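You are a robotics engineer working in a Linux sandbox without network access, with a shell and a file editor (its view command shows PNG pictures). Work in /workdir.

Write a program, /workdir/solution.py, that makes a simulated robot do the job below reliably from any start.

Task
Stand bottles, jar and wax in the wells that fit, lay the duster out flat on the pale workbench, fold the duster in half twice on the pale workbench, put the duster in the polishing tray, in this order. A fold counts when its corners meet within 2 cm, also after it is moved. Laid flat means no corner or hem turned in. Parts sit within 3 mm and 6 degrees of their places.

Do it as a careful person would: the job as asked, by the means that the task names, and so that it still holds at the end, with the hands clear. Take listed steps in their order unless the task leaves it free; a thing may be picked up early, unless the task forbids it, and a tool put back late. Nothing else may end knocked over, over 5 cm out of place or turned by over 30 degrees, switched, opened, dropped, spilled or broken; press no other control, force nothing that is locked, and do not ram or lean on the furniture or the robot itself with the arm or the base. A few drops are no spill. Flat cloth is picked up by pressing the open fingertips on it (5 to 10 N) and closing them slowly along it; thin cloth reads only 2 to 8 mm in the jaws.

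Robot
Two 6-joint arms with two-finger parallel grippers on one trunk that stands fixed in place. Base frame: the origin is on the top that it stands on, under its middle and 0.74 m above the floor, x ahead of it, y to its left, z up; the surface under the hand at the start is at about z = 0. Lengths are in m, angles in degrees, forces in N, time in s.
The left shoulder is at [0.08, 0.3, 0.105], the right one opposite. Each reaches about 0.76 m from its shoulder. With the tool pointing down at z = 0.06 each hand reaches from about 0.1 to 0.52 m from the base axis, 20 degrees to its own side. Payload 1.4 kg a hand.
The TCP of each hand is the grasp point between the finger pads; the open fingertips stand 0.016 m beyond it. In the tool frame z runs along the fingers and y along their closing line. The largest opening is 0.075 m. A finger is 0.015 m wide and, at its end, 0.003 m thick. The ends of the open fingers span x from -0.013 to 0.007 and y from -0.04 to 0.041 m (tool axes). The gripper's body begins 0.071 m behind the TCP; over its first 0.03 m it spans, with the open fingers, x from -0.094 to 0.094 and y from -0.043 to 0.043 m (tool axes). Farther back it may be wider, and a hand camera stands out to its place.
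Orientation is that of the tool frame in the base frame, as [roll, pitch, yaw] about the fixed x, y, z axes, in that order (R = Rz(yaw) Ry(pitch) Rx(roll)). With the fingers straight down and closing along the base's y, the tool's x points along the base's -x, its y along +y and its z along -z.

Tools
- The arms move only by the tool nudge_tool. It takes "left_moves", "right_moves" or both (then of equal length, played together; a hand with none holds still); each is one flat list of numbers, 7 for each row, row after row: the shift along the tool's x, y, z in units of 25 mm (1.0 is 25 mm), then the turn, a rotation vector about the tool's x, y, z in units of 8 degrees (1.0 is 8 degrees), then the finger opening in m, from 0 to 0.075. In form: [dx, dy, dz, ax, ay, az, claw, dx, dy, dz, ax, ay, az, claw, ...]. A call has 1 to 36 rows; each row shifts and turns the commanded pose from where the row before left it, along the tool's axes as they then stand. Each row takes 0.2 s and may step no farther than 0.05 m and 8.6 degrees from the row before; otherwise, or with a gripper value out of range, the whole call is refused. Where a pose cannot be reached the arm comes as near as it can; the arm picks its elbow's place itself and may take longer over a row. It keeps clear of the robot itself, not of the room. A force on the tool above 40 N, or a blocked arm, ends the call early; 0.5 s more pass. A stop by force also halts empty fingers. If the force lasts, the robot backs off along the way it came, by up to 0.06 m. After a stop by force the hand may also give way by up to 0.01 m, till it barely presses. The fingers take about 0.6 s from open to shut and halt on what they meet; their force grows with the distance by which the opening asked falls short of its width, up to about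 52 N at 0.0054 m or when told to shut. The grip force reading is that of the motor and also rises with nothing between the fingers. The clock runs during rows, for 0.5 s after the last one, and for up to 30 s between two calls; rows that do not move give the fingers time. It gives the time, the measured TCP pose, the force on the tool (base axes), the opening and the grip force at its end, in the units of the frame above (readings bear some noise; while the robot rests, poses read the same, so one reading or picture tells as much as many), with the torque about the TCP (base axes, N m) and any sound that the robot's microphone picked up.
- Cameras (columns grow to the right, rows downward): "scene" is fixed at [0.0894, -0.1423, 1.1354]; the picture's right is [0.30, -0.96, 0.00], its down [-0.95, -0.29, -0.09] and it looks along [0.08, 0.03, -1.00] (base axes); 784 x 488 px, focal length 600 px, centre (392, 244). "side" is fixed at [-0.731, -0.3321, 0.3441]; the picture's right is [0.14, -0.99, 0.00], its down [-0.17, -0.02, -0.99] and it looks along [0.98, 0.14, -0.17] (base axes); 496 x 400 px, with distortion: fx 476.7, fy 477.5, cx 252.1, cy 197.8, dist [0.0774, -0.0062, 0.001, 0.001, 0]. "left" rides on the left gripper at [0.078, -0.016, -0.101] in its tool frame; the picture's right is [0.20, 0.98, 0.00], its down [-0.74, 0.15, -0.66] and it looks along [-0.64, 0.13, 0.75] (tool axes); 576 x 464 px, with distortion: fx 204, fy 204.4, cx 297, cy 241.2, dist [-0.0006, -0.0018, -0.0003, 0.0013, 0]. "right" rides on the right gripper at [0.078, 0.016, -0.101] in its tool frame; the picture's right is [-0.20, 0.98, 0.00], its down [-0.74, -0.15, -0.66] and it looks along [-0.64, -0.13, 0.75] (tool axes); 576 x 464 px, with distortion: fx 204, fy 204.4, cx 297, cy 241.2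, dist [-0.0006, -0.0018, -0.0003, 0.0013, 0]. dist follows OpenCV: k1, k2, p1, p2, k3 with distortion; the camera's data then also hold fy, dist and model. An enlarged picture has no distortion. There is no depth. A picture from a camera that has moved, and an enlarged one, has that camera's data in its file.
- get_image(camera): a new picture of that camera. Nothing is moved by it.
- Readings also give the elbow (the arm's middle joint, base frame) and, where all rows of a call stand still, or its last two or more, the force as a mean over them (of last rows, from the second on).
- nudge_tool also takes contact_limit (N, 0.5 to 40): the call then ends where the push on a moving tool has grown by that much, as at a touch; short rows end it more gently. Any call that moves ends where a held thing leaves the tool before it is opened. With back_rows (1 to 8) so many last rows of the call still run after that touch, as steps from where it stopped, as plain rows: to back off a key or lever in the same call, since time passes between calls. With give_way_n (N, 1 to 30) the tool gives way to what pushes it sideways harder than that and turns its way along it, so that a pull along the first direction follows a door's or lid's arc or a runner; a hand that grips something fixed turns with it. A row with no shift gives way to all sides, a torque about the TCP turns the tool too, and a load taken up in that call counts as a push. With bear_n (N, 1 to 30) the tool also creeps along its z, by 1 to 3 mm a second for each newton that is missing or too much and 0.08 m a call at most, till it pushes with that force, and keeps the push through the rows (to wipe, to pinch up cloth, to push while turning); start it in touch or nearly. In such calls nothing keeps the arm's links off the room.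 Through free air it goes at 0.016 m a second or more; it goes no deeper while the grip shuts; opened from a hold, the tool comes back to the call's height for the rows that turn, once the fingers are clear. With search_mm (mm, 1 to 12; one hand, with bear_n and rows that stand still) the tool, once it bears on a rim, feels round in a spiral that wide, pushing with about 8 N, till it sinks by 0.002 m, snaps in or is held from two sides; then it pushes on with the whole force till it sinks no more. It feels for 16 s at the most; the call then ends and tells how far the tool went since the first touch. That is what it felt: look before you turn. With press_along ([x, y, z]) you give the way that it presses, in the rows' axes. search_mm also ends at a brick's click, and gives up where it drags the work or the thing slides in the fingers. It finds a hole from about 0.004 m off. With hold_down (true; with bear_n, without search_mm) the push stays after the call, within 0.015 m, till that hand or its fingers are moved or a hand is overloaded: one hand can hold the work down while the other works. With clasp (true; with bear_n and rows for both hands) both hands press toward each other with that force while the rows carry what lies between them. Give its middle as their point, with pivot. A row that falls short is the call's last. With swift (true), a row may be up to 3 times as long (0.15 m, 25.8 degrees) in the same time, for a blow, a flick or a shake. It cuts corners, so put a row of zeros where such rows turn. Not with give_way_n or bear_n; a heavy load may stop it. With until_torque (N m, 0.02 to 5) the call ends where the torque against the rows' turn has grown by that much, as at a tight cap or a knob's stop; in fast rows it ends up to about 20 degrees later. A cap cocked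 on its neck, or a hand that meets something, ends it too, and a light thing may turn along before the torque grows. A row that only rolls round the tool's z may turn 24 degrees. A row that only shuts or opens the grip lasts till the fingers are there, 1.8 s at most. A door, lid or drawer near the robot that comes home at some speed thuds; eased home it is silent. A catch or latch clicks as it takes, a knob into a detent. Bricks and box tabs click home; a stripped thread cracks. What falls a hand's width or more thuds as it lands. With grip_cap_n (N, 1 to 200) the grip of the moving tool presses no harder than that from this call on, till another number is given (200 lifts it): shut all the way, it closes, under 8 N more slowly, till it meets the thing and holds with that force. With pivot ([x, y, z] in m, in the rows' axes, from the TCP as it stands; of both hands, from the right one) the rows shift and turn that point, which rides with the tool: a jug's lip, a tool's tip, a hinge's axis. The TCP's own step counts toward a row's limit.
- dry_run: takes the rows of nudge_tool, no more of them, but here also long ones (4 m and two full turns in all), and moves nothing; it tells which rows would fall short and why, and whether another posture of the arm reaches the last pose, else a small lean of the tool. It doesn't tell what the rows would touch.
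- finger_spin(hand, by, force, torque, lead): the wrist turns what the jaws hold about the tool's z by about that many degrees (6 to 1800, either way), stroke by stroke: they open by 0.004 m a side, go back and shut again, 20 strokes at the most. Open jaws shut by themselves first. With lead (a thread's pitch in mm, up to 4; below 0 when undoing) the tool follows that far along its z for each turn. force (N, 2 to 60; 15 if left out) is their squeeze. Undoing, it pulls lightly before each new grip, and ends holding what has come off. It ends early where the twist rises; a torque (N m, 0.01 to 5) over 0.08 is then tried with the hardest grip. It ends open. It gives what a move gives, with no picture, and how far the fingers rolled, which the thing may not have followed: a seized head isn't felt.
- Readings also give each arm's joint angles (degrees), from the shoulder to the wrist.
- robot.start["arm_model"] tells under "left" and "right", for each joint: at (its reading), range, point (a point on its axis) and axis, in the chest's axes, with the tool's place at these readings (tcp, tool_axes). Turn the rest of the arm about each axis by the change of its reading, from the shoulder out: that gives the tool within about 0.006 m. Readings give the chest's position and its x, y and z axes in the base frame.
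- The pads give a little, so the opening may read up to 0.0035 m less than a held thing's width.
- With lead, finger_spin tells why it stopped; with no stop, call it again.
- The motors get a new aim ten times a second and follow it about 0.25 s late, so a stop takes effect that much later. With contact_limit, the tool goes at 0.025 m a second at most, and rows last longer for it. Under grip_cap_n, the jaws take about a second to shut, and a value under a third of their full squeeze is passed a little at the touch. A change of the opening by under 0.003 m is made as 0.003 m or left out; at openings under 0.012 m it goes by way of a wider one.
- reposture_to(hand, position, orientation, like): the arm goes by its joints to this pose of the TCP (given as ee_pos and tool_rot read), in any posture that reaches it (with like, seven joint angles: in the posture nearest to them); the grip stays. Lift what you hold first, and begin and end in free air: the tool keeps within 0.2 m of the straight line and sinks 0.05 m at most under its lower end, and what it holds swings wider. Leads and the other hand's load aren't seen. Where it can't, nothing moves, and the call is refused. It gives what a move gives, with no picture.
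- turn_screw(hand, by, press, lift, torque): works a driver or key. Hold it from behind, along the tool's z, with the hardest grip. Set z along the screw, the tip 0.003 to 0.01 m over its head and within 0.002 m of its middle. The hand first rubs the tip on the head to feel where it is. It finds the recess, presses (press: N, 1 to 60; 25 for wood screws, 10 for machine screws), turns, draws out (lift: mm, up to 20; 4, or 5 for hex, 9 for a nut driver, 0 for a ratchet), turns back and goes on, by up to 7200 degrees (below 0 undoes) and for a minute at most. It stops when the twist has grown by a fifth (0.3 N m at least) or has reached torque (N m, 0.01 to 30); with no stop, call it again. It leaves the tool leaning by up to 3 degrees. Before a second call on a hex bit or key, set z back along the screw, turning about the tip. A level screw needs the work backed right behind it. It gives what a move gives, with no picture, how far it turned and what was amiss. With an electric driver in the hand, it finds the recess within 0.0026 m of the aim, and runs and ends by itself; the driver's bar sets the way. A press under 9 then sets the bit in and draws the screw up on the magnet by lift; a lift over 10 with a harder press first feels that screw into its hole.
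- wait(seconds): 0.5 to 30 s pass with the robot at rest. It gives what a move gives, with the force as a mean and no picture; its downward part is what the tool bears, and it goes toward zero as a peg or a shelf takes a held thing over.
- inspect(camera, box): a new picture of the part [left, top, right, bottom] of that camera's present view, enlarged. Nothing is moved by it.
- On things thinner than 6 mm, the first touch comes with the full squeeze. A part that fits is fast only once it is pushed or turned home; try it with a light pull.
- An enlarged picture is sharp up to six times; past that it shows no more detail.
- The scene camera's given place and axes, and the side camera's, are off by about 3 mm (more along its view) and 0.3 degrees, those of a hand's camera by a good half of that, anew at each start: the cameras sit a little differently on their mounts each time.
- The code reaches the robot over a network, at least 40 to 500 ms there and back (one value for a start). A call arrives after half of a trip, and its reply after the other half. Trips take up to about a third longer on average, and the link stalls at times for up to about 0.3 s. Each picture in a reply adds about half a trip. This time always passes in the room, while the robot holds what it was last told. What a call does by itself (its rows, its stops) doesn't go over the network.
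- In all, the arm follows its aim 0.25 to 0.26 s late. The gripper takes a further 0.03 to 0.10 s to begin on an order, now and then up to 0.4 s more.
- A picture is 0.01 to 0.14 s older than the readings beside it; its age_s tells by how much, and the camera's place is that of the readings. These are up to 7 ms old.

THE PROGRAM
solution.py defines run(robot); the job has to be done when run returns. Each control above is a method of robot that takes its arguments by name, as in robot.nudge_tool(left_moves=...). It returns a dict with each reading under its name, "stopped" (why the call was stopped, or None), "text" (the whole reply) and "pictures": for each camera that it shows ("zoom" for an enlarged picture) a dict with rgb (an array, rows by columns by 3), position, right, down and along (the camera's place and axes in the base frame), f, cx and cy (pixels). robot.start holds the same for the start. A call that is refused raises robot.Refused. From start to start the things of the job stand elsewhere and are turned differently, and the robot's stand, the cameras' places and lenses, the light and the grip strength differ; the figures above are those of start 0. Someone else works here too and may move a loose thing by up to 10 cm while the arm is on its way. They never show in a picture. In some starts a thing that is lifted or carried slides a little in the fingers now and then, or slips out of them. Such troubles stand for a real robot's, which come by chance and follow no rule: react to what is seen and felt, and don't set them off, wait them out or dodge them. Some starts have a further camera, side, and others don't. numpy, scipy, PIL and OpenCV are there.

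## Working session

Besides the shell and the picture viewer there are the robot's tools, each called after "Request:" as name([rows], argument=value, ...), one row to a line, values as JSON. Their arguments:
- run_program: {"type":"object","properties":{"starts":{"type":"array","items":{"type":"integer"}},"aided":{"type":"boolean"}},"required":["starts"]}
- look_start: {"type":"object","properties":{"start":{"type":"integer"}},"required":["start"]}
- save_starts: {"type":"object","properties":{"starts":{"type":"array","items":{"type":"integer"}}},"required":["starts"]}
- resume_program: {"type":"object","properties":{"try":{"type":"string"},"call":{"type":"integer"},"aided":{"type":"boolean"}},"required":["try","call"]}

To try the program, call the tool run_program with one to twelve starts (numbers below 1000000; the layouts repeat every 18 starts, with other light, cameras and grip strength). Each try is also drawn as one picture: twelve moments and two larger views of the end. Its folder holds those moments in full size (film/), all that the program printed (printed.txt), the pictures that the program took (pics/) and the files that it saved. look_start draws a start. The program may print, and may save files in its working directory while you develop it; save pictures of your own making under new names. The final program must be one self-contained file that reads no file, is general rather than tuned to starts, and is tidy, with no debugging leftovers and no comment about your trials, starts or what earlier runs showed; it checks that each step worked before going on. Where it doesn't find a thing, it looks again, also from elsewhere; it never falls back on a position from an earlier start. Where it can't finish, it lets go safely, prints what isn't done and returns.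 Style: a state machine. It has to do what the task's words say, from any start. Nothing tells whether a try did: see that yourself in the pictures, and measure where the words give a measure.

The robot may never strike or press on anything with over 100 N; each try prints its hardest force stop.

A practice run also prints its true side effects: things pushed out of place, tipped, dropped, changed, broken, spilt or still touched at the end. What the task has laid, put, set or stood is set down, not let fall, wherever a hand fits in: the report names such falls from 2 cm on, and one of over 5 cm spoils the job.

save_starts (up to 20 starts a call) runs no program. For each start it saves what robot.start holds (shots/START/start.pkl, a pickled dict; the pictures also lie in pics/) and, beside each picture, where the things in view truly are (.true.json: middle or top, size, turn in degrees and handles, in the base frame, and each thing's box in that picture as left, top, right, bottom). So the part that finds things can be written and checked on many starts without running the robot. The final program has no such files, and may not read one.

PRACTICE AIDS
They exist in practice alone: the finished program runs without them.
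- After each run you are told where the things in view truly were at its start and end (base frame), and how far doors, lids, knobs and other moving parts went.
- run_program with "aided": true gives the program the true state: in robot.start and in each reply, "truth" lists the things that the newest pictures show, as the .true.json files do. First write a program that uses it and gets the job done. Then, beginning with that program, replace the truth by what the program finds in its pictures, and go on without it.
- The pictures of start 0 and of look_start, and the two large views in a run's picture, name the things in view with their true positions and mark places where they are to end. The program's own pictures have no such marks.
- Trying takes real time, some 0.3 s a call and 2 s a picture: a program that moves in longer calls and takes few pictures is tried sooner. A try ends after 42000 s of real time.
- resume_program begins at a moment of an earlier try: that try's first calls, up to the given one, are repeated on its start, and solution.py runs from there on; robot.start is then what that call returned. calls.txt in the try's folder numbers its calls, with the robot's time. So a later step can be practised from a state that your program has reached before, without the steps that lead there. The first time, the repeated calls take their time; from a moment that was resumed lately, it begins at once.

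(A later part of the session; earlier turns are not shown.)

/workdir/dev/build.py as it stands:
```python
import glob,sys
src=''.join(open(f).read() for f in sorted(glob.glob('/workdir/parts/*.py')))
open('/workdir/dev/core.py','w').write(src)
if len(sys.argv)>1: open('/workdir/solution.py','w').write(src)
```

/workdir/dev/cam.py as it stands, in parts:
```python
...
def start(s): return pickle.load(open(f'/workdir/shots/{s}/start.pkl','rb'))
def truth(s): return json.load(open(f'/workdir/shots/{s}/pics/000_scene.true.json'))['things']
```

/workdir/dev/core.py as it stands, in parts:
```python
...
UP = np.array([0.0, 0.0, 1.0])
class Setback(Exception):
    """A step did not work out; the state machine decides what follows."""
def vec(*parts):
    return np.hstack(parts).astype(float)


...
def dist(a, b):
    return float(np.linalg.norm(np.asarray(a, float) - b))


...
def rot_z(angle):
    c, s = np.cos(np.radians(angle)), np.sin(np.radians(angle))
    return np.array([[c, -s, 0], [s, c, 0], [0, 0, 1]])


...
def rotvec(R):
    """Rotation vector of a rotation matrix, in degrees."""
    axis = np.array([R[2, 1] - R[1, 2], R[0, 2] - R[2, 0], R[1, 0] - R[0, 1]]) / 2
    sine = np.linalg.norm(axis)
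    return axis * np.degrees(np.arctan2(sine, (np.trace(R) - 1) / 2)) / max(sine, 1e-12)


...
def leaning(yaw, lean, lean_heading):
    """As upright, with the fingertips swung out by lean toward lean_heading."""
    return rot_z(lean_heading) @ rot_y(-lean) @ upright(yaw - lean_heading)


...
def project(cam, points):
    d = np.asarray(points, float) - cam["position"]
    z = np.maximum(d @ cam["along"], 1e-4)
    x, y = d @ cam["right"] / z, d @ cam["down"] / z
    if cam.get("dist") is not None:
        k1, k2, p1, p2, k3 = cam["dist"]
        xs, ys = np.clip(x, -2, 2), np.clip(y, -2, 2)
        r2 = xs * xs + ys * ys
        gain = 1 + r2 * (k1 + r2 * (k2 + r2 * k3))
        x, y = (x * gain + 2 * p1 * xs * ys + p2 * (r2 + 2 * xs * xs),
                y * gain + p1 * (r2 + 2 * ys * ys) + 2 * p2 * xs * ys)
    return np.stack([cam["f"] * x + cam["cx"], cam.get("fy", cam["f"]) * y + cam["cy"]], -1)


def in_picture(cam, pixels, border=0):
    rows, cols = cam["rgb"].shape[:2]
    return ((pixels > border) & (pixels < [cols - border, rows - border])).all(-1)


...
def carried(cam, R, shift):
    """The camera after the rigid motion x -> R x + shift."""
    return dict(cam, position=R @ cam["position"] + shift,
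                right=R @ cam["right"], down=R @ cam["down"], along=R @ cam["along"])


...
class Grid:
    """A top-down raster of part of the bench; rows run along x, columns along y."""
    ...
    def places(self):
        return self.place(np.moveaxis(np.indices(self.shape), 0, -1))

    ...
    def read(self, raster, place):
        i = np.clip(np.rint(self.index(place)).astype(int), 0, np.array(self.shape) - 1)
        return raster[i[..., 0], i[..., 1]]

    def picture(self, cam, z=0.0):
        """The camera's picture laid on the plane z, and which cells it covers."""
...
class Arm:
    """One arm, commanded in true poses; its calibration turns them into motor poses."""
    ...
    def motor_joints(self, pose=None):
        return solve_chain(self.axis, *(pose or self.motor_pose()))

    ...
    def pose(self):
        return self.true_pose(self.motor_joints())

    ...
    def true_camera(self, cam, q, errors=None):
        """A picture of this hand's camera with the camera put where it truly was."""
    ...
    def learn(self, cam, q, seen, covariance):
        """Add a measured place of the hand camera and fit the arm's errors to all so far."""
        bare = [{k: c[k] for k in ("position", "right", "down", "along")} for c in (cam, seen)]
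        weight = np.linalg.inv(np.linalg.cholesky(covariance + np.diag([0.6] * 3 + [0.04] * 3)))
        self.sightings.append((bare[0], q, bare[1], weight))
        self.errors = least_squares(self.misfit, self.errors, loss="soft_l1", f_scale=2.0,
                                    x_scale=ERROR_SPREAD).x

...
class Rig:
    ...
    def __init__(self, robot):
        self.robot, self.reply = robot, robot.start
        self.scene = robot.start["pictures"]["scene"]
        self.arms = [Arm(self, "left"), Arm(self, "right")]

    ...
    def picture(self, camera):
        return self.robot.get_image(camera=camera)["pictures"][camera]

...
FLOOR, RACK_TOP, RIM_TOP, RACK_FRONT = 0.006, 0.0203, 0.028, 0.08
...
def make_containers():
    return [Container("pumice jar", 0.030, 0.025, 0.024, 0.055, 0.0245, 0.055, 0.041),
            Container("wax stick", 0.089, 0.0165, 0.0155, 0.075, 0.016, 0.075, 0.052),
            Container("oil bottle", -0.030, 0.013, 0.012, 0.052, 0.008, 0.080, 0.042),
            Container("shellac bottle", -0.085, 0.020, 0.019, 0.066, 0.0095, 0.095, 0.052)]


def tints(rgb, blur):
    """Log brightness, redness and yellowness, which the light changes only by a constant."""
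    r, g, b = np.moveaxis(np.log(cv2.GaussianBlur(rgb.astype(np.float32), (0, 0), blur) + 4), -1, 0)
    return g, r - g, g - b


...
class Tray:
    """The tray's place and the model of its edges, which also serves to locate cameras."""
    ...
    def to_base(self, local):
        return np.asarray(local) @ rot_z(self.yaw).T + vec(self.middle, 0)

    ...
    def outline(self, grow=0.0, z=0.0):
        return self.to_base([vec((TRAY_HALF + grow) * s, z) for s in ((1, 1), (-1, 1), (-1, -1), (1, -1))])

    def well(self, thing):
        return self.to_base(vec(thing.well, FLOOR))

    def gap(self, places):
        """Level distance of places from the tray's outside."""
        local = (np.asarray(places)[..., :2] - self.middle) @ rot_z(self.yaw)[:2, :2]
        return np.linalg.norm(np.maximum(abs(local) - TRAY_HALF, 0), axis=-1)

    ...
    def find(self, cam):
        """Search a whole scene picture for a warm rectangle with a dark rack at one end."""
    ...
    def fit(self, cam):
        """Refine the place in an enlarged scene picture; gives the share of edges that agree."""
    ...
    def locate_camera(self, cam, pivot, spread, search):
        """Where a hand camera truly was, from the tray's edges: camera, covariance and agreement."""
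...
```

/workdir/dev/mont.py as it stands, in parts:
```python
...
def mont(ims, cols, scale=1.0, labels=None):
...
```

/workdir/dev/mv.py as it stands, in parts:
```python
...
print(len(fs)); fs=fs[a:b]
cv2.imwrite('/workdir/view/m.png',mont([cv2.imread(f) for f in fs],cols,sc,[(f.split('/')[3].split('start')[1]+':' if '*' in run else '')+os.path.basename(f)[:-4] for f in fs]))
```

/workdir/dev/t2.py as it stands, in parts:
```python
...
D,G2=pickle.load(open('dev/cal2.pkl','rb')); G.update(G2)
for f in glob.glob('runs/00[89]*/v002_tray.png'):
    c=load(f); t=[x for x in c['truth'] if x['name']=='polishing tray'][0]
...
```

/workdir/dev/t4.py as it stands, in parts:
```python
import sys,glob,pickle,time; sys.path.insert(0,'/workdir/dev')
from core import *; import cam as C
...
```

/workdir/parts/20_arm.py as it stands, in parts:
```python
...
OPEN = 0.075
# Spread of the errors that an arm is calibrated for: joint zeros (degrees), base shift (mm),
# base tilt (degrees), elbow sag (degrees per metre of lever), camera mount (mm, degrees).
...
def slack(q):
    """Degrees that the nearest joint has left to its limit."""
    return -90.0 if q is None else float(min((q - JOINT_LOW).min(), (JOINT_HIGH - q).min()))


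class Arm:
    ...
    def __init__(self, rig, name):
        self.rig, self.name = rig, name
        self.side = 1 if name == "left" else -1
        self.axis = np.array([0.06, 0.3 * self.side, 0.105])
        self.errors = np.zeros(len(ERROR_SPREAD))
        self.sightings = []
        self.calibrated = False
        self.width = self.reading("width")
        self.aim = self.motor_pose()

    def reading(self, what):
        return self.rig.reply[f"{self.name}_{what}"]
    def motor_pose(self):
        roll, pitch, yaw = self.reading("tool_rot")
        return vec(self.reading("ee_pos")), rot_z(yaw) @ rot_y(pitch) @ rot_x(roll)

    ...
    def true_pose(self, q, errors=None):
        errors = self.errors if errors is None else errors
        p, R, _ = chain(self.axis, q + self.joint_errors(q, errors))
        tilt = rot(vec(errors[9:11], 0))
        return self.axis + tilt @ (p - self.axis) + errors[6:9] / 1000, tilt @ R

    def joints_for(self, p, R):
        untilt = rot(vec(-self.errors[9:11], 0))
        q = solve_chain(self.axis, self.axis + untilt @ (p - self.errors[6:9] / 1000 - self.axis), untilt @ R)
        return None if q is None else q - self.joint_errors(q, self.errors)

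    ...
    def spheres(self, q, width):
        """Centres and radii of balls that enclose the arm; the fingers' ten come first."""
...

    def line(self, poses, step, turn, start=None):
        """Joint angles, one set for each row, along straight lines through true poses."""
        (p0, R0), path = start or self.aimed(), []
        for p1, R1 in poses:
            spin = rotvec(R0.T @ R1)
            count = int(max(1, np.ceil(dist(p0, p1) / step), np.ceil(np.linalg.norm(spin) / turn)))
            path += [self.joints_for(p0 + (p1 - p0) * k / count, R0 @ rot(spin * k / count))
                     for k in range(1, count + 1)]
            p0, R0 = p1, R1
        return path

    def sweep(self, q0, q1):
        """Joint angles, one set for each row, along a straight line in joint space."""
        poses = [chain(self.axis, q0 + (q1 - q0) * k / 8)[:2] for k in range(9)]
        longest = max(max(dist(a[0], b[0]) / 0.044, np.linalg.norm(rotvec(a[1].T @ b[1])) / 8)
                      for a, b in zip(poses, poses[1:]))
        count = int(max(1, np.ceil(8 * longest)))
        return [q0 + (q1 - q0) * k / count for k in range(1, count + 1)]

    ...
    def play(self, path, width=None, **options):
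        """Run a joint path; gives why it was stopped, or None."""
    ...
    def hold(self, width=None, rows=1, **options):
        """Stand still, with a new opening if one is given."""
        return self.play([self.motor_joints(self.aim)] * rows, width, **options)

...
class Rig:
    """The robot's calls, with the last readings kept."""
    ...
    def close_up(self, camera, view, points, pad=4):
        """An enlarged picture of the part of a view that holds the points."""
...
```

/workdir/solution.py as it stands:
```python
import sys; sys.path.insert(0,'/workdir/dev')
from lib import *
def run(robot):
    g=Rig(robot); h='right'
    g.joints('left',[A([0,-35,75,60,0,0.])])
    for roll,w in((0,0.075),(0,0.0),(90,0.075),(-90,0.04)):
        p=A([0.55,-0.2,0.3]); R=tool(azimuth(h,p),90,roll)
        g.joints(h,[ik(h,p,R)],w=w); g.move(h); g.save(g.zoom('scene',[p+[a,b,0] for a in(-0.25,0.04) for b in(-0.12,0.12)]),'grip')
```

```bash
cd /workdir; cat > dev/t5.py <<'E'
import sys,glob,pickle,time; sys.path.insert(0,'/workdir/dev')
from core import *; import cam as C
np.set_printoptions(precision=2,suppress=True,linewidth=160)
def load(f):
    c=C.load(f)
    for k in('position','right','down','along'): c[k]=np.array(c[k])
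    return c
class R: pass
for s in map(int,sys.argv[1:]):
    d=f'/workdir/runs/009_start{s}'
    sc=load(d+'/v001_scene.png'); tz=load(d+'/v002_tray.png')
    tr=Tray(make_containers()); print(s,tr.find(sc),tr.fit(tz))
    for th in tr.containers:
        t=[x for x in sc['truth'] if x['name']==th.name][0]; t0=sc['truth'][0]
        th.foot=tr.to_base((np.array(t['centre'])-t0['centre'])@rot_z(t0['yaw'])*[1,1,0]+[0,0,FLOOR])
    for name in('left','right'):
        rig=R(); rig.reply=sc['r']; arm=Arm(rig,name)
        for f in sorted(glob.glob(f'{d}/v*_{name}.png')):
            c=load(f); rig.reply=c['r']; q=arm.motor_joints(); t0=time.time()
            pred=arm.true_camera(c,q); n=len(arm.sightings)
            seen,cov,ag=tr.locate_camera(pred,arm.pose()[0]+vec(0,0,0.1),vec([12]*3,[3]*3) if n<3 else vec([5]*3,[1.2]*3),n<3)
            e=(seen['position']-pred['position'])*1000; a=rotvec(sum(np.outer(seen[k],pred[k]) for k in('right','down','along')))
            if ag>0.45: arm.learn(c,q,seen,cov)
            print(name,f[-14:-4],round(ag,2),e.round(1),a.round(1),'sd',None if cov is None else np.sqrt(np.diag(cov)).round(1),round(time.time()-t0,1))
        print(arm.errors)
E
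python3 dev/t5.py 1
```

```text
1 0.8479087452471483 0.7224334600760456
left /v003_left 0.61 [30.7  7.8 -4.5] [-3.3  0.9 -1.5] sd [7.5 1.6 7.7 0.7 0.5 0.5] 0.3
left /v004_left 0.84 [-19.6  -5.4   0.5] [ 1.1 -1.9  1.4] sd [1.2 0.8 2.1 0.2 0.3 0.1] 0.3
left /v005_left 0.73 [-4.2 -2.  -8. ] [0.4 0.1 0.5] sd [1.6 1.2 1.  0.3 0.4 0.1] 0.4
left /v006_left 0.72 [-1.5 -1.  -0.4] [-0.  -0.8 -0. ] sd [3.5 2.3 2.2 0.3 0.3 0.4] 0.1
left /v007_left 0.81 [ 1.1  5.7 -3.5] [0.  0.3 0.2] sd [1.7 1.2 1.3 0.4 0.3 0.2] 0.2
left /v008_left 0.67 [-2.8  1.9 -3.2] [-0.5 -0.2  0.3] sd [2.4 1.9 2.2 0.4 0.3 0.3] 0.1
left /v009_left 0.81 [ 0.8 -0.4  2.2] [ 0.3 -0.1  0.1] sd [1.3 0.9 1.6 0.2 0.2 0.1] 0.2
left /v010_left 0.72 [-0.5  2.6 -3.7] [-0.5  0.   0.1] sd [1.2 1.3 0.8 0.3 0.2 0.2] 0.1
left /v011_left 0.75 [-0.9  1.9 -2.7] [-0.2 -0.4  0.4] sd [1.9 1.6 1.3 0.3 0.3 0.2] 0.2
left /v012_left 0.68 [ 6.7  3.5 -0.3] [-0.4  0.7 -0.8] sd [2.5 2.  2.6 0.4 0.3 0.3] 0.2
left /v013_left 0.68 [-0.8  0.8 -0.5] [-0.1 -0.3  0.1] sd [1.3 1.2 1.2 0.3 0.3 0.1] 0.2
left /v014_left 0.78 [0.6 0.4 0.1] [0.5 0.  0.1] sd [1.2 1.3 1.2 0.4 0.3 0.2] 0.2
left /v015_left 0.8 [ 1.   0.7 -2.3] [-0.3  0.1 -0. ] sd [1.  1.2 1.7 0.3 0.2 0.1] 0.2
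left /v016_left 0.74 [-0.8  1.  -1.4] [-0.1 -0.2  0. ] sd [1.6 1.1 0.8 0.2 0.3 0.2] 0.2
left /v017_left 0.7 [ 5.4 -0.4  2.1] [ 0.3  0.3 -0.6] sd [5.  1.7 3.8 0.5 0.4 0.6] 0.2
left /v018_left 0.81 [-1.1  1.5 -2. ] [-0.3 -0.1  0.1] sd [1.5 1.6 0.6 0.3 0.2 0.2] 0.2
left /v019_left 0.7 [5.4 0.7 3.1] [ 0.2  0.8 -0.4] sd [2.2 2.  1.1 0.3 0.3 0.2] 0.2
left /v020_left 0.77 [ 2.1 -1.4  2.6] [ 0.6  0.2 -0. ] sd [1.7 0.7 1.6 0.2 0.3 0.1] 0.2
left /v021_left 0.83 [ 0.  -0.2 -1. ] [-0.3  0.2  0.1] sd [1.4 1.3 1.9 0.4 0.2 0.2] 0.2
left /v022_left 0.66 [5.1 1.7 1.1] [-0.   0.7 -0.6] sd [1.4 1.2 0.8 0.2 0.3 0.2] 0.3
left /v023_left 0.81 [-0.1  1.5 -1.5] [-0.1 -0.5  0.4] sd [1.4 1.1 0.6 0.2 0.2 0.2] 0.3
left /v024_left 0.81 [-0.4  0.3  0.1] [ 0.  -0.2  0.3] sd [1.  1.5 1.2 0.4 0.3 0.1] 0.4
left /v025_left 0.8 [ 0.1  2.3 -3.1] [-0.5  0.1  0.3] sd [2.3 1.7 2.5 0.5 0.3 0.3] 0.3
left /v026_left 0.73 [-1.3 -3.6  0.8] [ 0.9 -0.2  0.2] sd [1.8 1.5 1.  0.3 0.4 0.2] 0.4
[ 0.32  0.33 -0.32 -1.92  1.94 -1.1  -1.63  9.21  1.76  0.71 -0.22  1.09  1.99 -0.64 -0.9  -0.05 -0.02  0.01]
right v027_right 0.75 [-2.3  3.  -0.9] [-0.1 -0.9 -2.9] sd [0.9 1.2 1.7 0.4 0.2 0.1] 0.3
right v028_right 0.74 [ 1.1 -0.   2.2] [-0.4  0.5  0.6] sd [0.7 1.  1.2 0.3 0.2 0.1] 0.3
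right v029_right 0.72 [3.6 0.4 3.6] [-0.8 -0.1  0.6] sd [1.1 1.  1.5 0.3 0.2 0.1] 0.3
right v030_right 0.57 [ 0.5 -0.8 -1.8] [ 0.3 -0.  -0.2] sd [1.8 1.5 0.9 0.4 0.3 0.2] 0.1
right v031_right 0.72 [-0.7  0.7  1.5] [-0.7 -0.3  0. ] sd [1.2 1.1 1.6 0.3 0.3 0.1] 0.1
right v032_right 0.71 [-0.6  1.2 -0.5] [ 0.  -0.2 -0.1] sd [1.4 1.  1.2 0.3 0.3 0.1] 0.1
right v033_right 0.74 [-0.2 -0.  -2.2] [ 0.3 -0.2  0. ] sd [1.1 1.  1.3 0.3 0.2 0.1] 0.1
right v034_right 0.6 [ 1.1  3.4 -2.9] [-0.7 -0.  -0.2] sd [3.4 1.8 1.5 0.4 0.5 0.3] 0.1
right v035_right 0.71 [-1.4  2.9 -1.6] [-0.3 -0.1  0.1] sd [1.5 3.3 1.1 0.7 0.3 0.1] 0.2
right v036_right 0.75 [ 1.2 -2.3  1.9] [ 0.5  0.1 -0.1] sd [1.8 1.4 0.8 0.2 0.3 0.2] 0.2
right v037_right 0.58 [-1.9  1.2 -0.6] [-0.4 -0.7 -0.1] sd [1.8 1.3 1.  0.3 0.5 0.1] 0.2
right v038_right 0.62 [ 1.1 -1.7  1. ] [0.4 0.3 0.1] sd [1.3 1.7 0.7 0.3 0.3 0.2] 0.2
right v039_right 0.78 [-0.6  1.  -0.9] [-0.2 -0.2  0.2] sd [0.7 0.9 1.3 0.2 0.3 0.1] 0.2
right v040_right 0.75 [4.4 0.3 5.3] [-0.6  0.6  0.1] sd [1.5 1.  1.4 0.3 0.3 0.1] 0.2
right v041_right 0.74 [ 1.4 -7.8 -1.3] [1.9 0.5 0.2] sd [1.5 2.9 1.4 0.7 0.3 0.1] 0.2
right v042_right 0.71 [ 1.  -2.6  0. ] [ 0.5  0.3 -0.2] sd [1.1 1.2 1.4 0.3 0.2 0.1] 0.2
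right v043_right 0.72 [-1.3  0.5  3.1] [-0.6 -0.2 -0.1] sd [1.2 1.  2.  0.3 0.3 0.2] 0.2
right v044_right 0.78 [-1.1 -1.7  0.5] [ 0.3 -0.4  0.1] sd [0.9 1.1 1.9 0.3 0.2 0.2] 0.3
right v045_right 0.69 [-0.6 -0.9 -0.3] [ 0.3 -0.2  0. ] sd [1.6 0.9 1.1 0.2 0.4 0.2] 0.3
right v046_right 0.69 [ 0.6 -0.6  0.2] [ 0.2  0.2 -0. ] sd [1.  1.1 1.4 0.3 0.2 0.2] 0.3
right v047_right 0.72 [-0.   3.5 -1.7] [-0.8 -0.2 -0.1] sd [1.5 2.3 0.5 0.6 0.3 0.1] 0.3
right v048_right 0.68 [-0.  -0.5 -0.9] [ 0.2 -0.  -0. ] sd [1.2 1.4 1.1 0.3 0.3 0.1] 0.3
right v049_right 0.75 [-0.7  0.7  2. ] [-0.  -0.2  0.1] sd [1.4 4.4 2.7 1.1 0.5 0.1] 0.3
right v050_right 0.62 [ 1.8 -0.3  2.6] [ 0.1  0.5 -0.1] sd [1.3 2.1 2.2 0.6 0.3 0.1] 0.3
[ 0.14  0.5  -0.23  0.16  1.67  2.1   3.93  3.32 -1.52  0.08 -0.41  0.84  0.53 -0.06 -1.56  0.05  0.03  0.01]
```

```bash
cd /workdir; head -8 runs/005_start0/calls.txt; sed -n 15,24p runs/005_start0/calls.txt; tail -3 runs/009_start1/calls.txt; cat dev/exp.py | head -60; cat runs/009_start1/solution.py | head -70
```

```text
1 3.0 s nudge_tool
2 3.3 s inspect
3 7.1 s nudge_tool
4 8.1 s nudge_tool
5 9.0 s nudge_tool
6 13.1 s nudge_tool
7 13.4 s get_image
8 17.6 s nudge_tool
15 33.3 s nudge_tool
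16 36.3 s nudge_tool
17 36.6 s inspect
18 37.0 s get_image
150 192.2 s nudge_tool
151 192.4 s get_image
152 196.5 s nudge_tool
from lib import *
class X(Rig):
    def __init__(s,robot,h,scene=None):
        super().__init__(robot); s.h=h; s.sg=SIDE[h]
    def park(s):
        h=s.h; p,R=s.aim[h]; az=azimuth(h,p); r=np.hypot(p[0]-0.06,p[1]-0.3*s.sg)
        way=[]
        if p[2]<0.1: way.append(([p[0],p[1],0.11],None))
        way+=[([0.06+0.3*np.cos(np.radians(az)),0.3*s.sg+0.3*np.sin(np.radians(az)),0.27],tool(az,55)),([0.27,0.12*s.sg,0.3],tool(-40*s.sg,60))]
        s.go({h:way},step=0.048)
    def look(s,tag):
        c=s.pic('scene'); d=s.thing('duster'); uv=project(c,A(d['corners']+d.get('own_corners',[]))); b=[*uv.min(0).astype(int),*uv.max(0).astype(int)]; pad=30
        c=s.pic('scene',[max(0,b[0]-pad),max(0,b[1]-pad),min(784,b[2]+pad),min(488,b[3]+pad)])
        s.save(c,tag); d=s.thing('duster')
        y0=0.45*s.sg
        o=ortho(c,0.1,0.7,y0-0.3,y0+0.3,0.0012)[...,::-1].copy()
        for k,q in enumerate(d.get('own_corners',[])):
            uv=(int((y0+0.3-q[1])/0.0012),int((0.7-q[0])/0.0012)); cv2.circle(o,uv,4,(255,0,0),1); cv2.putText(o,str(k),uv,0,0.5,(255,0,0),1)
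        cv2.imwrite(f'o{s.n:03d}_{tag}.png',o)
        print(tag,d.get('own_corners'),d.get('lies_open'),d['top_z'],{k:v for k,v in d.items() if k not in('name','centre','corners','own_corners','lies_open','top_z','box')})
        s.d=d; s.C=A(d.get('own_corners',d['corners'])); return d
    def orient(s,p,close=None,tilt=None):
        """tool over p; fingers closing along the direction close (deg)"""
        h=s.h; az=azimuth(h,p); r=np.hypot(p[0]-0.06,p[1]-0.3*s.sg)
        if tilt is None: tilt=float(np.clip((r-0.42)*230,0,45))
        roll=0 if close is None else (close-(az+90)+90)%180-90
        return az,tilt,-roll
    def pinch(s,p,close=None,w=0.04,f=6,shots=False,tilt=None):
        h=s.h; az,tilt,roll=s.orient(p,close,tilt); R=tool(az,tilt,roll); s.roll=roll
        q=A([p[0],p[1],0])-0.016*R[:,2]
        s.go({h:[([q[0],q[1],0.18],tool(az,max(tilt,30)+5,roll),w),([q[0],q[1],0.07],R)]},step=0.048); s.settle(h)
        s.move(h,[q[0],q[1],0.0],R,step=0.005,contact_limit=5); s.say(h,' touch')
        if shots: s.save(s.pic(h),'touch')
        s.grip(h,0.0,8,bear_n=f,press_along=[float(x) for x in R.T@[0,0,-1]]); s.say(h,' shut')
        if shots: s.save(s.pic(h),'shut')
    def carry(s,pts,step=0.025,roll=None):
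        """fingertip path; leans as little as the arm needs"""
        h=s.h; way=[]; roll=s.roll if roll is None else roll
        for k,p in enumerate(pts):
            az=azimuth(h,p); rl=p[3] if len(p)>3 else roll; p=A(p[:3],float)
            for tilt in range(0,100,3):
                R=tool(az,tilt,rl)
                if margin(ik(h,p-0.016*R[:,2],R))>4: break
            else: print('unreachable',p)
            way.append((p-0.016*R[:,2],R)); s.roll=rl
        s.go({h:way},step=step,turn=6)
    def drop(s,w=0.03):
        h=s.h; s.grip(h,w,2); p=s.aim[h][0]; s.move(h,p+[0,0,0.05])
def line(a,b,n): return [A(a)+(A(b)-A(a))*k/n for k in range(1,n+1)]
import sys; sys.path.insert(0,'/workdir/dev')
from lib import *
def run(robot):
    g=Rig(robot); rng=np.random.default_rng(2)
    up=A([0,-35,75,60,0,0.])
    for h in SIDE: g.joints(h,[up])
    g.save(g.pic('scene'),'scene')
    t=[x for x in g.truth if x['name']=='polishing tray'][0]; c=A(t['centre']); Rt=rz(t['yaw'])
    g.save(g.zoom('scene',[c+Rt@[a*0.13,b*0.17,0] for a in(-1,1) for b in(-1,1)]),'tray')
    pts=A([c+Rt@[x,0.116,0] for x in(-0.085,-0.03,0.03,0.089)]+[c+Rt@[a*0.12,b*0.16,0] for a in(-1,1) for b in(-1,1)])
    for h in SIDE:
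        n=0; sg=SIDE[h]
        g.joints(h,[ik(h,[0.3,0.2*sg,0.2],tool(-20*sg,25))])
        while n<24:
            p=A([rng.uniform(0.12,0.52),sg*rng.uniform(-0.12,0.36),rng.uniform(0.14,0.2)])
            R=tool(azimuth(h,p),rng.uniform(-15,25),rng.uniform(-110,110))@rx(rng.uniform(-15,15))
            q=ik(h,p,R)
            if margin(q)<2 or np.hypot(*p[:2])<0.22: continue
            cam={'position':p+R@[0.078,-0.016*sg,-0.101],'right':R@[0.2*sg,0.98,0],'down':R@[-0.74,0.15*sg,-0.66],'along':R@[-0.64,0.13*sg,0.75],'f':204,'cx':297,'cy':241}
            uv=project(cam,pts); vis=(uv[:,0]>10)&(uv[:,0]<566)&(uv[:,1]>10)&((uv[:,1]<215)|((abs(uv[:,0]-297)>150)&(uv[:,1]<280)))
            if vis[:4].sum()<3 or vis[4:].sum()<2: continue
            q0=ik(h,*g.aim[h])
            if min(fk(h,q0+(q-q0)*k/10)[0][2] for k in range(11))<0.135: continue
            g.joints(h,[q]); g.move(h); g.save(g.pic(h),h); n+=1
        g.joints(h,[ik(h,[0.3,0.2*sg,0.2],tool(-20*sg,25)),up])
```

```bash
cd /workdir; cat > dev/t6.py <<'E'
import sys; sys.path.insert(0,'/workdir/dev')
from core import *; import cam as C; from mont import mont
g=Grid([-0.25,-0.95],[0.8,0.95],0.005); ims=[]
for s in map(int,sys.argv[1:]):
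    c=C.start(s)['pictures']['scene']; tr=Tray(make_containers()); tr.find(c)
    rgb,seen=g.picture(c); L,Rd,Y=tints(rgb,0.7); gap=tr.gap(g.places()); ring=seen&(gap>0.02)&(gap<0.1)
    ring&=Y>=np.median(Y[ring]); ref=[np.median(a[ring]) for a in(L,Rd,Y)]; print(s,np.round(ref,2),end='; ')
    o=np.dstack([128+(Y-ref[2])*250,128+(L-ref[0])*100,128+(Rd-ref[1])*600]).clip(0,255).astype(np.uint8)*seen[...,None]
    ims+=[rgb[::-1,::-1,::-1]*seen[::-1,::-1,None]]+[cv2.applyColorMap(o[::-1,::-1,k].copy(),cv2.COLORMAP_JET) for k in (1,2,0)]
cv2.imwrite('/workdir/view/m.png',mont(ims,4,1.0))
E
python3 dev/t6.py 0 5 8 9 14 16
```

```text
0 [5.05 0.24 0.3 ]; 5 [5.11 0.19 0.31]; 8 [5.27 0.25 0.32]; 9 [5.06 0.13 0.24]; 14 [5.17 0.21 0.32]; 16 [5.2  0.17 0.28]; 
```

View /workdir/view/m.png

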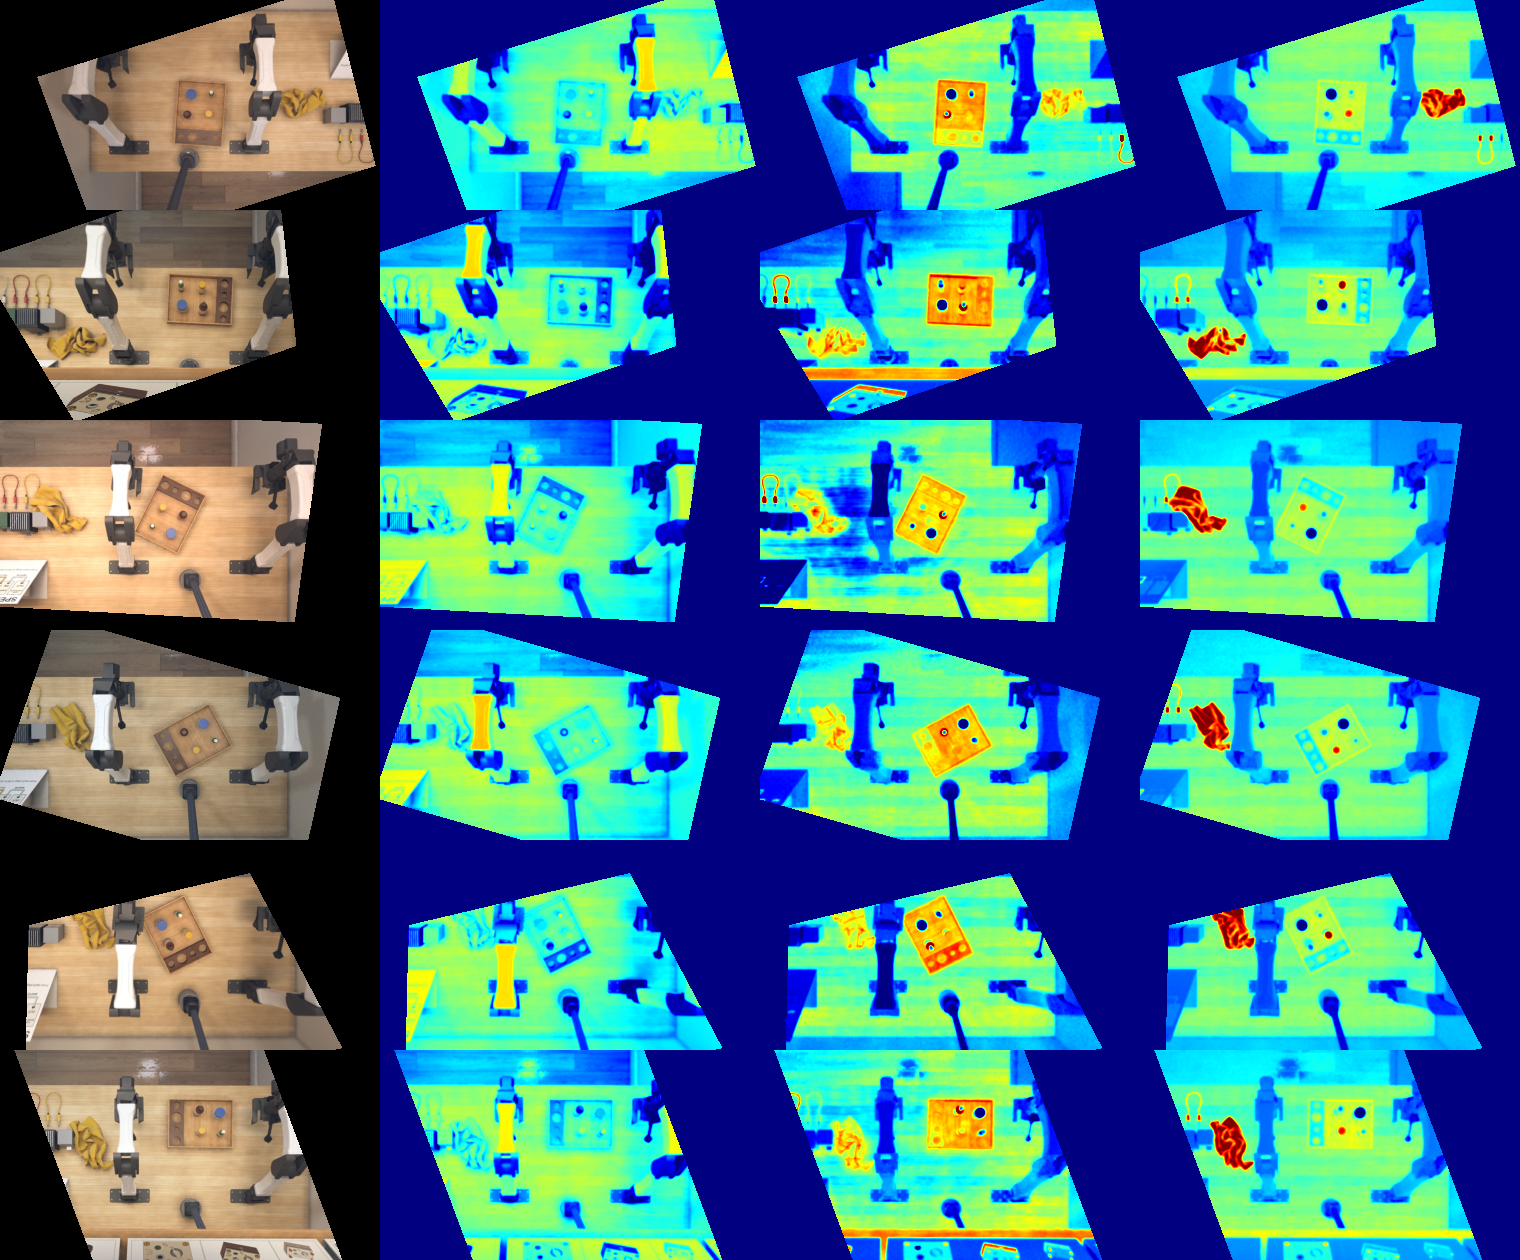

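```bash
cd /workdir; cat > parts/40_room.py <<'E'
# ------------------------------------------------------------------- the room

RAISED = [(-35, 75, 60), (-10, 70, 70), (-25, 105, 70), (-10, 35, 65), (20, 45, 70)]
BACK_LIMIT, FRONT_LIMIT, SIDE_LIMIT, CLUTTER_TOP = -0.17, 0.72, 0.43, 0.13


def prism_gap(level_gap, z, top):
    return np.hypot(level_gap, np.maximum(z - top, 0))


class Room:
    """What the arms must keep clear of, and the ways round it."""

    def __init__(self, rig, tray):
        self.rig, self.tray = rig, tray
        self.grid = Grid([-0.25, -1.0], [0.8, 1.0], 0.005)
        self.bare = np.zeros(self.grid.shape, bool)
        self.clutter_gap = np.ones(self.grid.shape)
        self.open_side = 0

    def clearance(self, arm, q, width=OPEN, touching=False, spare=None):
        """Least gap between an arm and its surroundings; touching fingers may be at bench or tray."""
        centres, radii = arm.spheres(q, width)
        x, y, z = centres.T
        low = np.minimum(z, prism_gap(self.tray.gap(centres), z, RIM_TOP))
        low[:4] += touching
        gaps = [low, x - BACK_LIMIT, FRONT_LIMIT - x, np.hypot(x, y) - 0.045,
                prism_gap(self.grid.read(self.clutter_gap, centres), z, CLUTTER_TOP)]
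        gaps += [SIDE_LIMIT - side * y for side in (1, -1) if side != self.open_side]
        gaps += [prism_gap(np.maximum(np.hypot(x - t.foot[0], y - t.foot[1]) - t.radius, 0), z, t.foot[2] + t.height)
                 for t in self.tray.containers if t.foot is not None and t is not spare]
        for other in self.rig.arms:
            mount = prism_gap(np.maximum(np.hypot(x - other.axis[0], y - other.axis[1]) - 0.05, 0), z, 0.14)
            plate = np.linalg.norm(np.maximum(abs(centres[:, :2] - other.axis[:2]) - [0.04, 0.1], 0), axis=1)
            gaps += [np.minimum(mount, prism_gap(plate, z, 0.02)) + (np.arange(len(z)) > 18)]
            if other is not arm:
                theirs, sizes = other.resting_spheres()
                gaps.append((np.linalg.norm(centres[:, None] - theirs, axis=2) - sizes).min(1) - 0.02)
        return float((np.min(gaps, 0) - radii).min())

    def route(self, arm, goal, margin):
        """A joint path to the goal that keeps its distance, by way of raised postures if need be."""
        start = arm.motor_joints(arm.aim)
        margin = min(margin, *(self.clearance(arm, q, arm.width) - 0.004 for q in (start, goal)))
        leaving, arriving = ([vec(q[0], *posture, 0, q[5]) for posture in RAISED] for q in (start, goal))
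        ahead = [vec(bearing, *posture, 0, 0) for bearing in (-20 * arm.side, 0) for posture in RAISED]
        ways = [[]] + [[q] for q in leaving + arriving + ahead] + [[a, b] for a in leaving for b in arriving]
        ways += [[a, b, c] for a, c in zip(leaving, arriving) for b in ahead]
        legs = {}

        def leg(a, b):
            key = a.tobytes() + b.tobytes()
            if key not in legs:
                path = arm.sweep(a, b)
                legs[key] = path if all(self.clearance(arm, q, arm.width) >= margin for q in path) else None
            return legs[key]

        for stops in sorted(([start, *way, goal] for way in ways), key=lambda s: abs(np.diff(s, axis=0))[:, :5].sum()):
            if all(leg(a, b) for a, b in zip(stops, stops[1:])):
                return [q for a, b in zip(stops, stops[1:]) for q in leg(a, b)]
        return None

    def travel(self, arm, goal, width=None):
        path = self.route(arm, goal, 0.02 if arm.calibrated else 0.04)
        if path is None:
            raise Setback(f"no free way for the {arm.name} arm")
        if arm.play(path, width):
            raise Setback(f"the {arm.name} arm met something on its way")

    def hidden(self, arm, q, points):
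        """Which points the arm hides from the scene camera."""
        centres, radii = arm.spheres(q, arm.width)
        eye = self.rig.scene["position"]
        rays = (points - eye) / np.linalg.norm(points - eye, axis=1, keepdims=True)
        return (np.linalg.norm(np.cross(rays[:, None], centres - eye), axis=2) < radii + 0.02).any(1)

    def stand_aside(self, arm, points):
        """Raise an arm to where it hides least of the points."""
        now = arm.motor_joints(arm.aim)
        spots = [vec(bearing, *posture, 0, 0) for bearing in range(-130, 131, 10) for posture in RAISED]
        spots = [q for q in spots if self.clearance(arm, q) > 0.03 and arm.side * arm.true_pose(q)[0][1] > 0.08]
        spots.sort(key=lambda q: self.hidden(arm, q, points).mean() + abs(q - now).sum() / 20000)
        for q in spots[:12]:
            if abs(q - now).max() < 1:
                return
            if self.route(arm, q, 0.02 if arm.calibrated else 0.04):
                return self.travel(arm, q)
        raise Setback(f"the {arm.name} arm cannot stand aside")


# ---------------------------------------------------------------- calibration

def hand_camera_at(arm, q):
    """The hand camera as it would stand at joint angles q."""
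    p, R = arm.true_pose(q)
    return carried(arm.camera, R, p)


def in_hand_view(cam, points):
    """Which points show in a hand picture beside and above the fingers."""
    pixels = project(cam, points)
    size = np.array(cam["rgb"].shape[1::-1])
    u, v = (pixels / size).T
    return in_picture(cam, pixels, 10) & ((v < 0.46) | ((abs(u - 0.5) > 0.27) & (v < 0.62)))


def tray_views(room, arm, count):
    """Postures, as unlike each other as can be, from which the hand camera sees the tray well."""
    tray, random = room.tray, np.random.default_rng(0)
    wells = np.array([tray.well(thing) for thing in tray.containers])
    views = []
    for _ in range(6000):
        p = vec(random.uniform(0.1, 0.55), arm.side * random.uniform(-0.12, 0.38), random.uniform(0.11, 0.22))
        bearing = arm.bearing(p)
        R = leaning(bearing + random.uniform(-110, 110), random.uniform(0, 40), bearing + random.uniform(-50, 50))
        q = arm.joints_for(p, R)
        if slack(q) < 4:
            continue
        cam = hand_camera_at(arm, q)
        if (in_hand_view(cam, wells).sum() >= 3 and in_hand_view(cam, tray.outline()).sum() >= 2
                and dist(cam["position"], vec(tray.middle, 0)) < 0.42 and room.clearance(arm, q) > 0.045):
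            views.append((dist(cam["position"], wells.mean(0)), q))
    views = [q for _, q in sorted(views, key=lambda v: v[0])[:max(len(views) // 2, 3 * count)]]
    chosen = views[:1]
    while len(chosen) < min(count, len(views)):
        chosen.append(max(views, key=lambda q: min(dist(q, other) for other in chosen)))
    order = chosen[:1]
    while len(order) < len(chosen):
        order.append(min((q for q in chosen if not any(q is o for o in order)), key=lambda q: dist(q, order[-1])))
    return order


def sight_tray(room, arm):
    """Locate the hand camera by the tray, learn from it, and give the located picture (or None)."""
    cam, q = room.rig.picture(arm.name), arm.motor_joints()
    unsure = len(arm.sightings) < 3
    spread = vec([12] * 3, [3] * 3) if unsure else vec([5] * 3, [1.2] * 3)
    seen, covariance, agreement = room.tray.locate_camera(arm.true_camera(cam, q), arm.pose()[0] + 0.1 * UP,
                                                          spread, unsure)
    if agreement < 0.5:
        return None
    arm.learn(cam, q, seen, covariance)
    return seen


def calibrate(room, arm):
    """Show the tray to the hand camera from several postures and fit the arm's errors."""
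    arm.sightings, arm.errors = [], 0 * arm.errors
    for q in tray_views(room, arm, 9):
        if room.route(arm, q, 0.04):
            room.travel(arm, q, OPEN)
            arm.hold()
            sight_tray(room, arm)
    misfit = abs(arm.misfit(arm.errors))[len(arm.errors):]
    if len(arm.sightings) < 5 or np.median(misfit) > 1.5:
        raise Setback(f"the {arm.name} arm could not be calibrated")
    arm.calibrated = True

E
python3 - <<'E'
p='/workdir/parts/20_arm.py'; s=open(p).read()
s=s.replace('''        self.aim = self.motor_pose()

    def reading''','''        self.aim = p, R = self.motor_pose()
        self.camera = carried(rig.reply["pictures"][name], R.T, -R.T @ p)
        self.rest = None, None

    def reading''')
s=s.replace('''    def line(self, poses''','''    def resting_spheres(self):
        if self.rest[0] is not self.aim:
            self.rest = self.aim, self.spheres(self.motor_joints(self.aim), OPEN)
        return self.rest[1]

    def line(self, poses''')
open(p,'w').write(s)
E
python3 dev/build.py
cat > dev/h.py <<'E'
"""dev harness: counting wrapper, checkpoints, picture dumps"""
import sys,pickle,json,glob,os,time; sys.path.insert(0,'/workdir/dev')
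import numpy as np, cv2
np.set_printoptions(precision=3,suppress=True,linewidth=170)
class Rec:
    def __init__(s,robot,n=0,save=True):
        s.r=robot; s.n=n; s.start=robot.start; s.Refused=robot.Refused; s.truth={}; s.save=save; s.note(robot.start); s.clock=0
    def note(s,rep):
        for t in rep.get('truth') or []:
            if t['name'] not in s.truth or ('centre' in t)==('centre' in s.truth[t['name']]): s.truth[t['name']]=t
        s.clock=rep.get('clock',getattr(s,'clock',0))
    def __getattr__(s,name):
        if name.startswith('__'): raise AttributeError(name)
        def call(**k):
            rep=getattr(s.r,name)(**k); s.n+=1; s.note(rep); s.last=rep
            if s.save and name in('get_image','inspect'):
                c=list(rep['pictures'].values())[0]; f=f"v{s.n:04d}_{k['camera']}{'z' if name=='inspect' else ''}"
                cv2.imwrite(f+'.png',c['rgb'][...,::-1])
                json.dump({**{a:(b.tolist() if hasattr(b,'tolist') else b) for a,b in c.items() if a!='rgb'},'truth':rep.get('truth'),'r':getattr(s,'readings',None)},open(f+'.json','w'))
            elif name in('nudge_tool','wait'): s.readings={a:b for a,b in rep.items() if a.startswith(('left','right'))}
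            return rep
        return call
def checkpoint(rig,obj,tag=''):
    rec=rig.robot; rig.robot=None
    pickle.dump((rig,obj,rec.n,rec.truth),open(f'ck{rec.n:04d}.pkl','wb')); rig.robot=rec; print('CK',rec.n,tag,'t=%.0f'%rec.clock)
def restore(robot,run,n):
    rig,obj,n,tr=pickle.load(open(f'/workdir/runs/{run}/ck{n:04d}.pkl','rb')); rig.robot=Rec(robot,n); rig.robot.truth=tr; return rig,obj
def load(f):
    c=json.load(open(f[:-4]+'.json')); c['rgb']=cv2.imread(f)[...,::-1].copy()
    for k in('position','right','down','along'): c[k]=np.array(c[k])
    return c
E
cat > solution.py <<'E'
import sys; sys.path.insert(0,'/workdir/dev')
from h import *; from core import *
def run(robot):
    rec=Rec(robot); rig=Rig(rec); tray=Tray(make_containers()); room=Room(rig,tray)
    print(tray.find(rig.scene))
    t0=rec.truth['polishing tray']; tt=[t for t in robot.start['truth'] if t['name']=='polishing tray' and 'centre' in t][0]
    for th in tray.containers:
        th.foot=tray.to_base((np.array(rec.truth[th.name]['centre'])-tt['centre'])@rot_z(tt['yaw'])*[1,1,0]+[0,0,FLOOR])
    pts=tray.to_base([[x,y,0] for x in np.linspace(-.13,.13,6) for y in np.linspace(-.17,.17,7)])
    for a in rig.arms: room.stand_aside(a,pts)
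    print(tray.fit(rig.close_up('scene',rig.scene,tray.outline(0.02))))
    room.open_side=1 if rec.truth['duster']['centre'][1]>0 else -1
    a=rig.arms[0 if room.open_side>0 else 1]
    t=time.process_time(); calibrate(room,a); print(len(a.sightings),a.errors,np.median(abs(a.misfit(a.errors))[18:]),time.process_time()-t)
    room.stand_aside(a,np.array([[x,y*a.side,0] for x in np.linspace(.12,.55,7) for y in np.linspace(.2,.7,8)]))
    rig.picture('scene')
    checkpoint(rig,room,'calibrated')
E
```

```text
(no output)
```

Request:
run_program(starts=[0,9,4], aided=true)

```text
start 0: the program ran to its end; ended at 61 s after 32 calls; force stops 0; side effects: none; picture: runs/011_start0/film.png
truly, at the start (base frame, m): polishing tray middle [0.227, -0.056, 0.014], turned 86.0 degrees; shellac bottle middle [0.216, 0.0, 0.054], turned 86.0 degrees; oil bottle middle [0.318, -0.113, 0.046], turned 86.0 degrees; pumice jar middle [0.315, -0.017, 0.034], turned 86.0 degrees; wax stick middle [0.219, -0.101, 0.044], turned 86.0 degrees; duster middle [0.281, -0.543, 0.02], its own corners [[0.243, -0.427, 0.001], [0.34, -0.489, 0.001], [0.264, -0.643, 0.001], [0.31, -0.592, 0.065]], 23% lying open; pale workbench top [0.34, -0.345, 0.0], turned 90.0 degrees; polishing tray top [0.263, -0.059, 0.006], turned 86.0 degrees; bass port middle [0.415, -0.25, -0.301], turned -90.0 degrees; tweeter middle [0.415, -0.325, -0.311], turned -90.0 degrees; woofer middle [0.415, -0.41, -0.303], turned -90.0 degrees
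truly, at the end (base frame, m): polishing tray middle [0.227, -0.056, 0.014], turned 86.0 degrees; shellac bottle middle [0.216, 0.0, 0.054], turned 86.0 degrees; oil bottle middle [0.318, -0.113, 0.046], turned 86.0 degrees; pumice jar middle [0.315, -0.017, 0.034], turned 86.0 degrees; wax stick middle [0.219, -0.101, 0.044], turned 86.0 degrees; duster middle [0.281, -0.543, 0.02], its own corners [[0.243, -0.427, 0.001], [0.34, -0.489, 0.001], [0.264, -0.643, 0.001], [0.31, -0.592, 0.065]], 23% lying open; pale workbench top [0.34, -0.345, 0.0], turned 90.0 degrees; polishing tray top [0.263, -0.059, 0.006], turned 86.0 degrees; yellow lead middle [0.024, -0.78, 0.003]; yellow plug middle [0.115, -0.753, 0.007], turned -90.0 degrees; yellow plug middle [0.115, -0.807, 0.007], turned -90.0 degrees; red lead middle [0.024, -0.888, 0.003]; red plug middle [0.115, -0.861, 0.007], turned -90.0 degrees; red plug middle [0.115, -0.915, 0.007], turned -90.0 degrees; white plug middle [0.115, -0.969, 0.007], turned -90.0 degrees; white lead middle [0.024, -0.996, 0.003]
0.8461538461538461
0.6778846153846154
9 [ 0.12   0.304  0.264  4.045 -0.156 -1.901 15.682 -0.83  -5.384 -0.348 -0.468 -0.112  0.835  1.997 -0.355  0.012  0.039 -0.056] 0.5146103507272314 3.6175972589999996
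CK 32 calibrated t=60

start 9: the program ran to its end; ended at 49 s after 32 calls; force stops 0; side effects: none; picture: runs/011_start9/film.png
truly, at the start (base frame, m): polishing tray middle [0.243, -0.012, 0.014], turned 29.0 degrees; shellac bottle middle [0.284, 0.028, 0.054], turned 29.0 degrees; oil bottle middle [0.244, -0.119, 0.046], turned 29.0 degrees; pumice jar middle [0.323, -0.065, 0.034], turned 29.0 degrees; wax stick middle [0.201, -0.029, 0.044], turned 29.0 degrees; duster middle [0.294, 0.571, 0.017], its own corners [[0.241, 0.458, 0.001], [0.215, 0.587, 0.001], [0.411, 0.645, 0.001], [0.406, 0.59, 0.001]], 27% lying open; pale workbench top [0.16, 0.345, 0.0], turned -90.0 degrees; polishing tray top [0.26, -0.043, 0.006], turned 29.0 degrees
truly, at the end (base frame, m): polishing tray middle [0.243, -0.012, 0.014], turned 29.0 degrees; shellac bottle middle [0.284, 0.028, 0.054], turned 29.0 degrees; oil bottle middle [0.244, -0.119, 0.046], turned 29.0 degrees; pumice jar middle [0.323, -0.065, 0.034], turned 29.0 degrees; wax stick middle [0.201, -0.029, 0.044], turned 29.0 degrees; duster middle [0.294, 0.571, 0.017], its own corners [[0.241, 0.458, 0.001], [0.215, 0.587, 0.001], [0.411, 0.645, 0.001], [0.406, 0.59, 0.001]], 27% lying open; pale workbench top [0.16, 0.345, 0.0], turned -90.0 degrees; polishing tray top [0.26, -0.043, 0.006], turned 29.0 degrees
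0.9038461538461539
0.8846153846153846
9 [ 0.459  0.484  0.582  0.515  0.616 -1.635  6.426  2.935 -1.434  0.191 -0.959  0.937  0.903 -0.16  -1.518 -0.194  0.025 -0.006] 0.4336842993765302 3.621608031
CK 32 calibrated t=48

start 4: the program ran to its end; ended at 48 s after 32 calls; force stops 0; side effects: none; picture: runs/011_start4/film.png
truly, at the start (base frame, m): polishing tray middle [0.382, 0.024, 0.014], turned -172.0 degrees; shellac bottle middle [0.33, 0.001, 0.054], turned -172.0 degrees; oil bottle middle [0.417, 0.125, 0.046], turned -172.0 degrees; pumice jar middle [0.325, 0.101, 0.034], turned -172.0 degrees; wax stick middle [0.427, 0.025, 0.044], turned -172.0 degrees; duster middle [0.226, 0.581, 0.02], its own corners [[0.245, 0.476, 0.001], [0.156, 0.554, 0.001], [0.193, 0.681, 0.023], [0.217, 0.659, 0.017]], 20% lying open; pale workbench top [0.16, 0.345, 0.0], turned -90.0 degrees; polishing tray top [0.376, 0.059, 0.006], turned -172.0 degrees
truly, at the end (base frame, m): polishing tray middle [0.382, 0.024, 0.014], turned -172.0 degrees; shellac bottle middle [0.33, 0.001, 0.054], turned -172.0 degrees; oil bottle middle [0.417, 0.125, 0.046], turned -172.0 degrees; pumice jar middle [0.325, 0.101, 0.034], turned -172.0 degrees; wax stick middle [0.427, 0.025, 0.044], turned -172.0 degrees; duster middle [0.226, 0.581, 0.02], its own corners [[0.245, 0.476, 0.001], [0.156, 0.554, 0.001], [0.193, 0.681, 0.023], [0.217, 0.659, 0.017]], 20% lying open; pale workbench top [0.16, 0.345, 0.0], turned -90.0 degrees; polishing tray top [0.376, 0.059, 0.006], turned -172.0 degrees; wiring chart middle [0.001, 0.915, 0.133], turned 90.0 degrees
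0.724025974025974
0.7864077669902912
9 [  0.123   0.182  -0.718  -3.336   0.372  -2.594 -20.064  12.124   0.167   0.486  -0.162   1.138   2.305  -1.649  -2.735  -0.079   0.025   0.026] 0.3991448579293041 3.8076048190000003
CK 32 calibrated t=47
```

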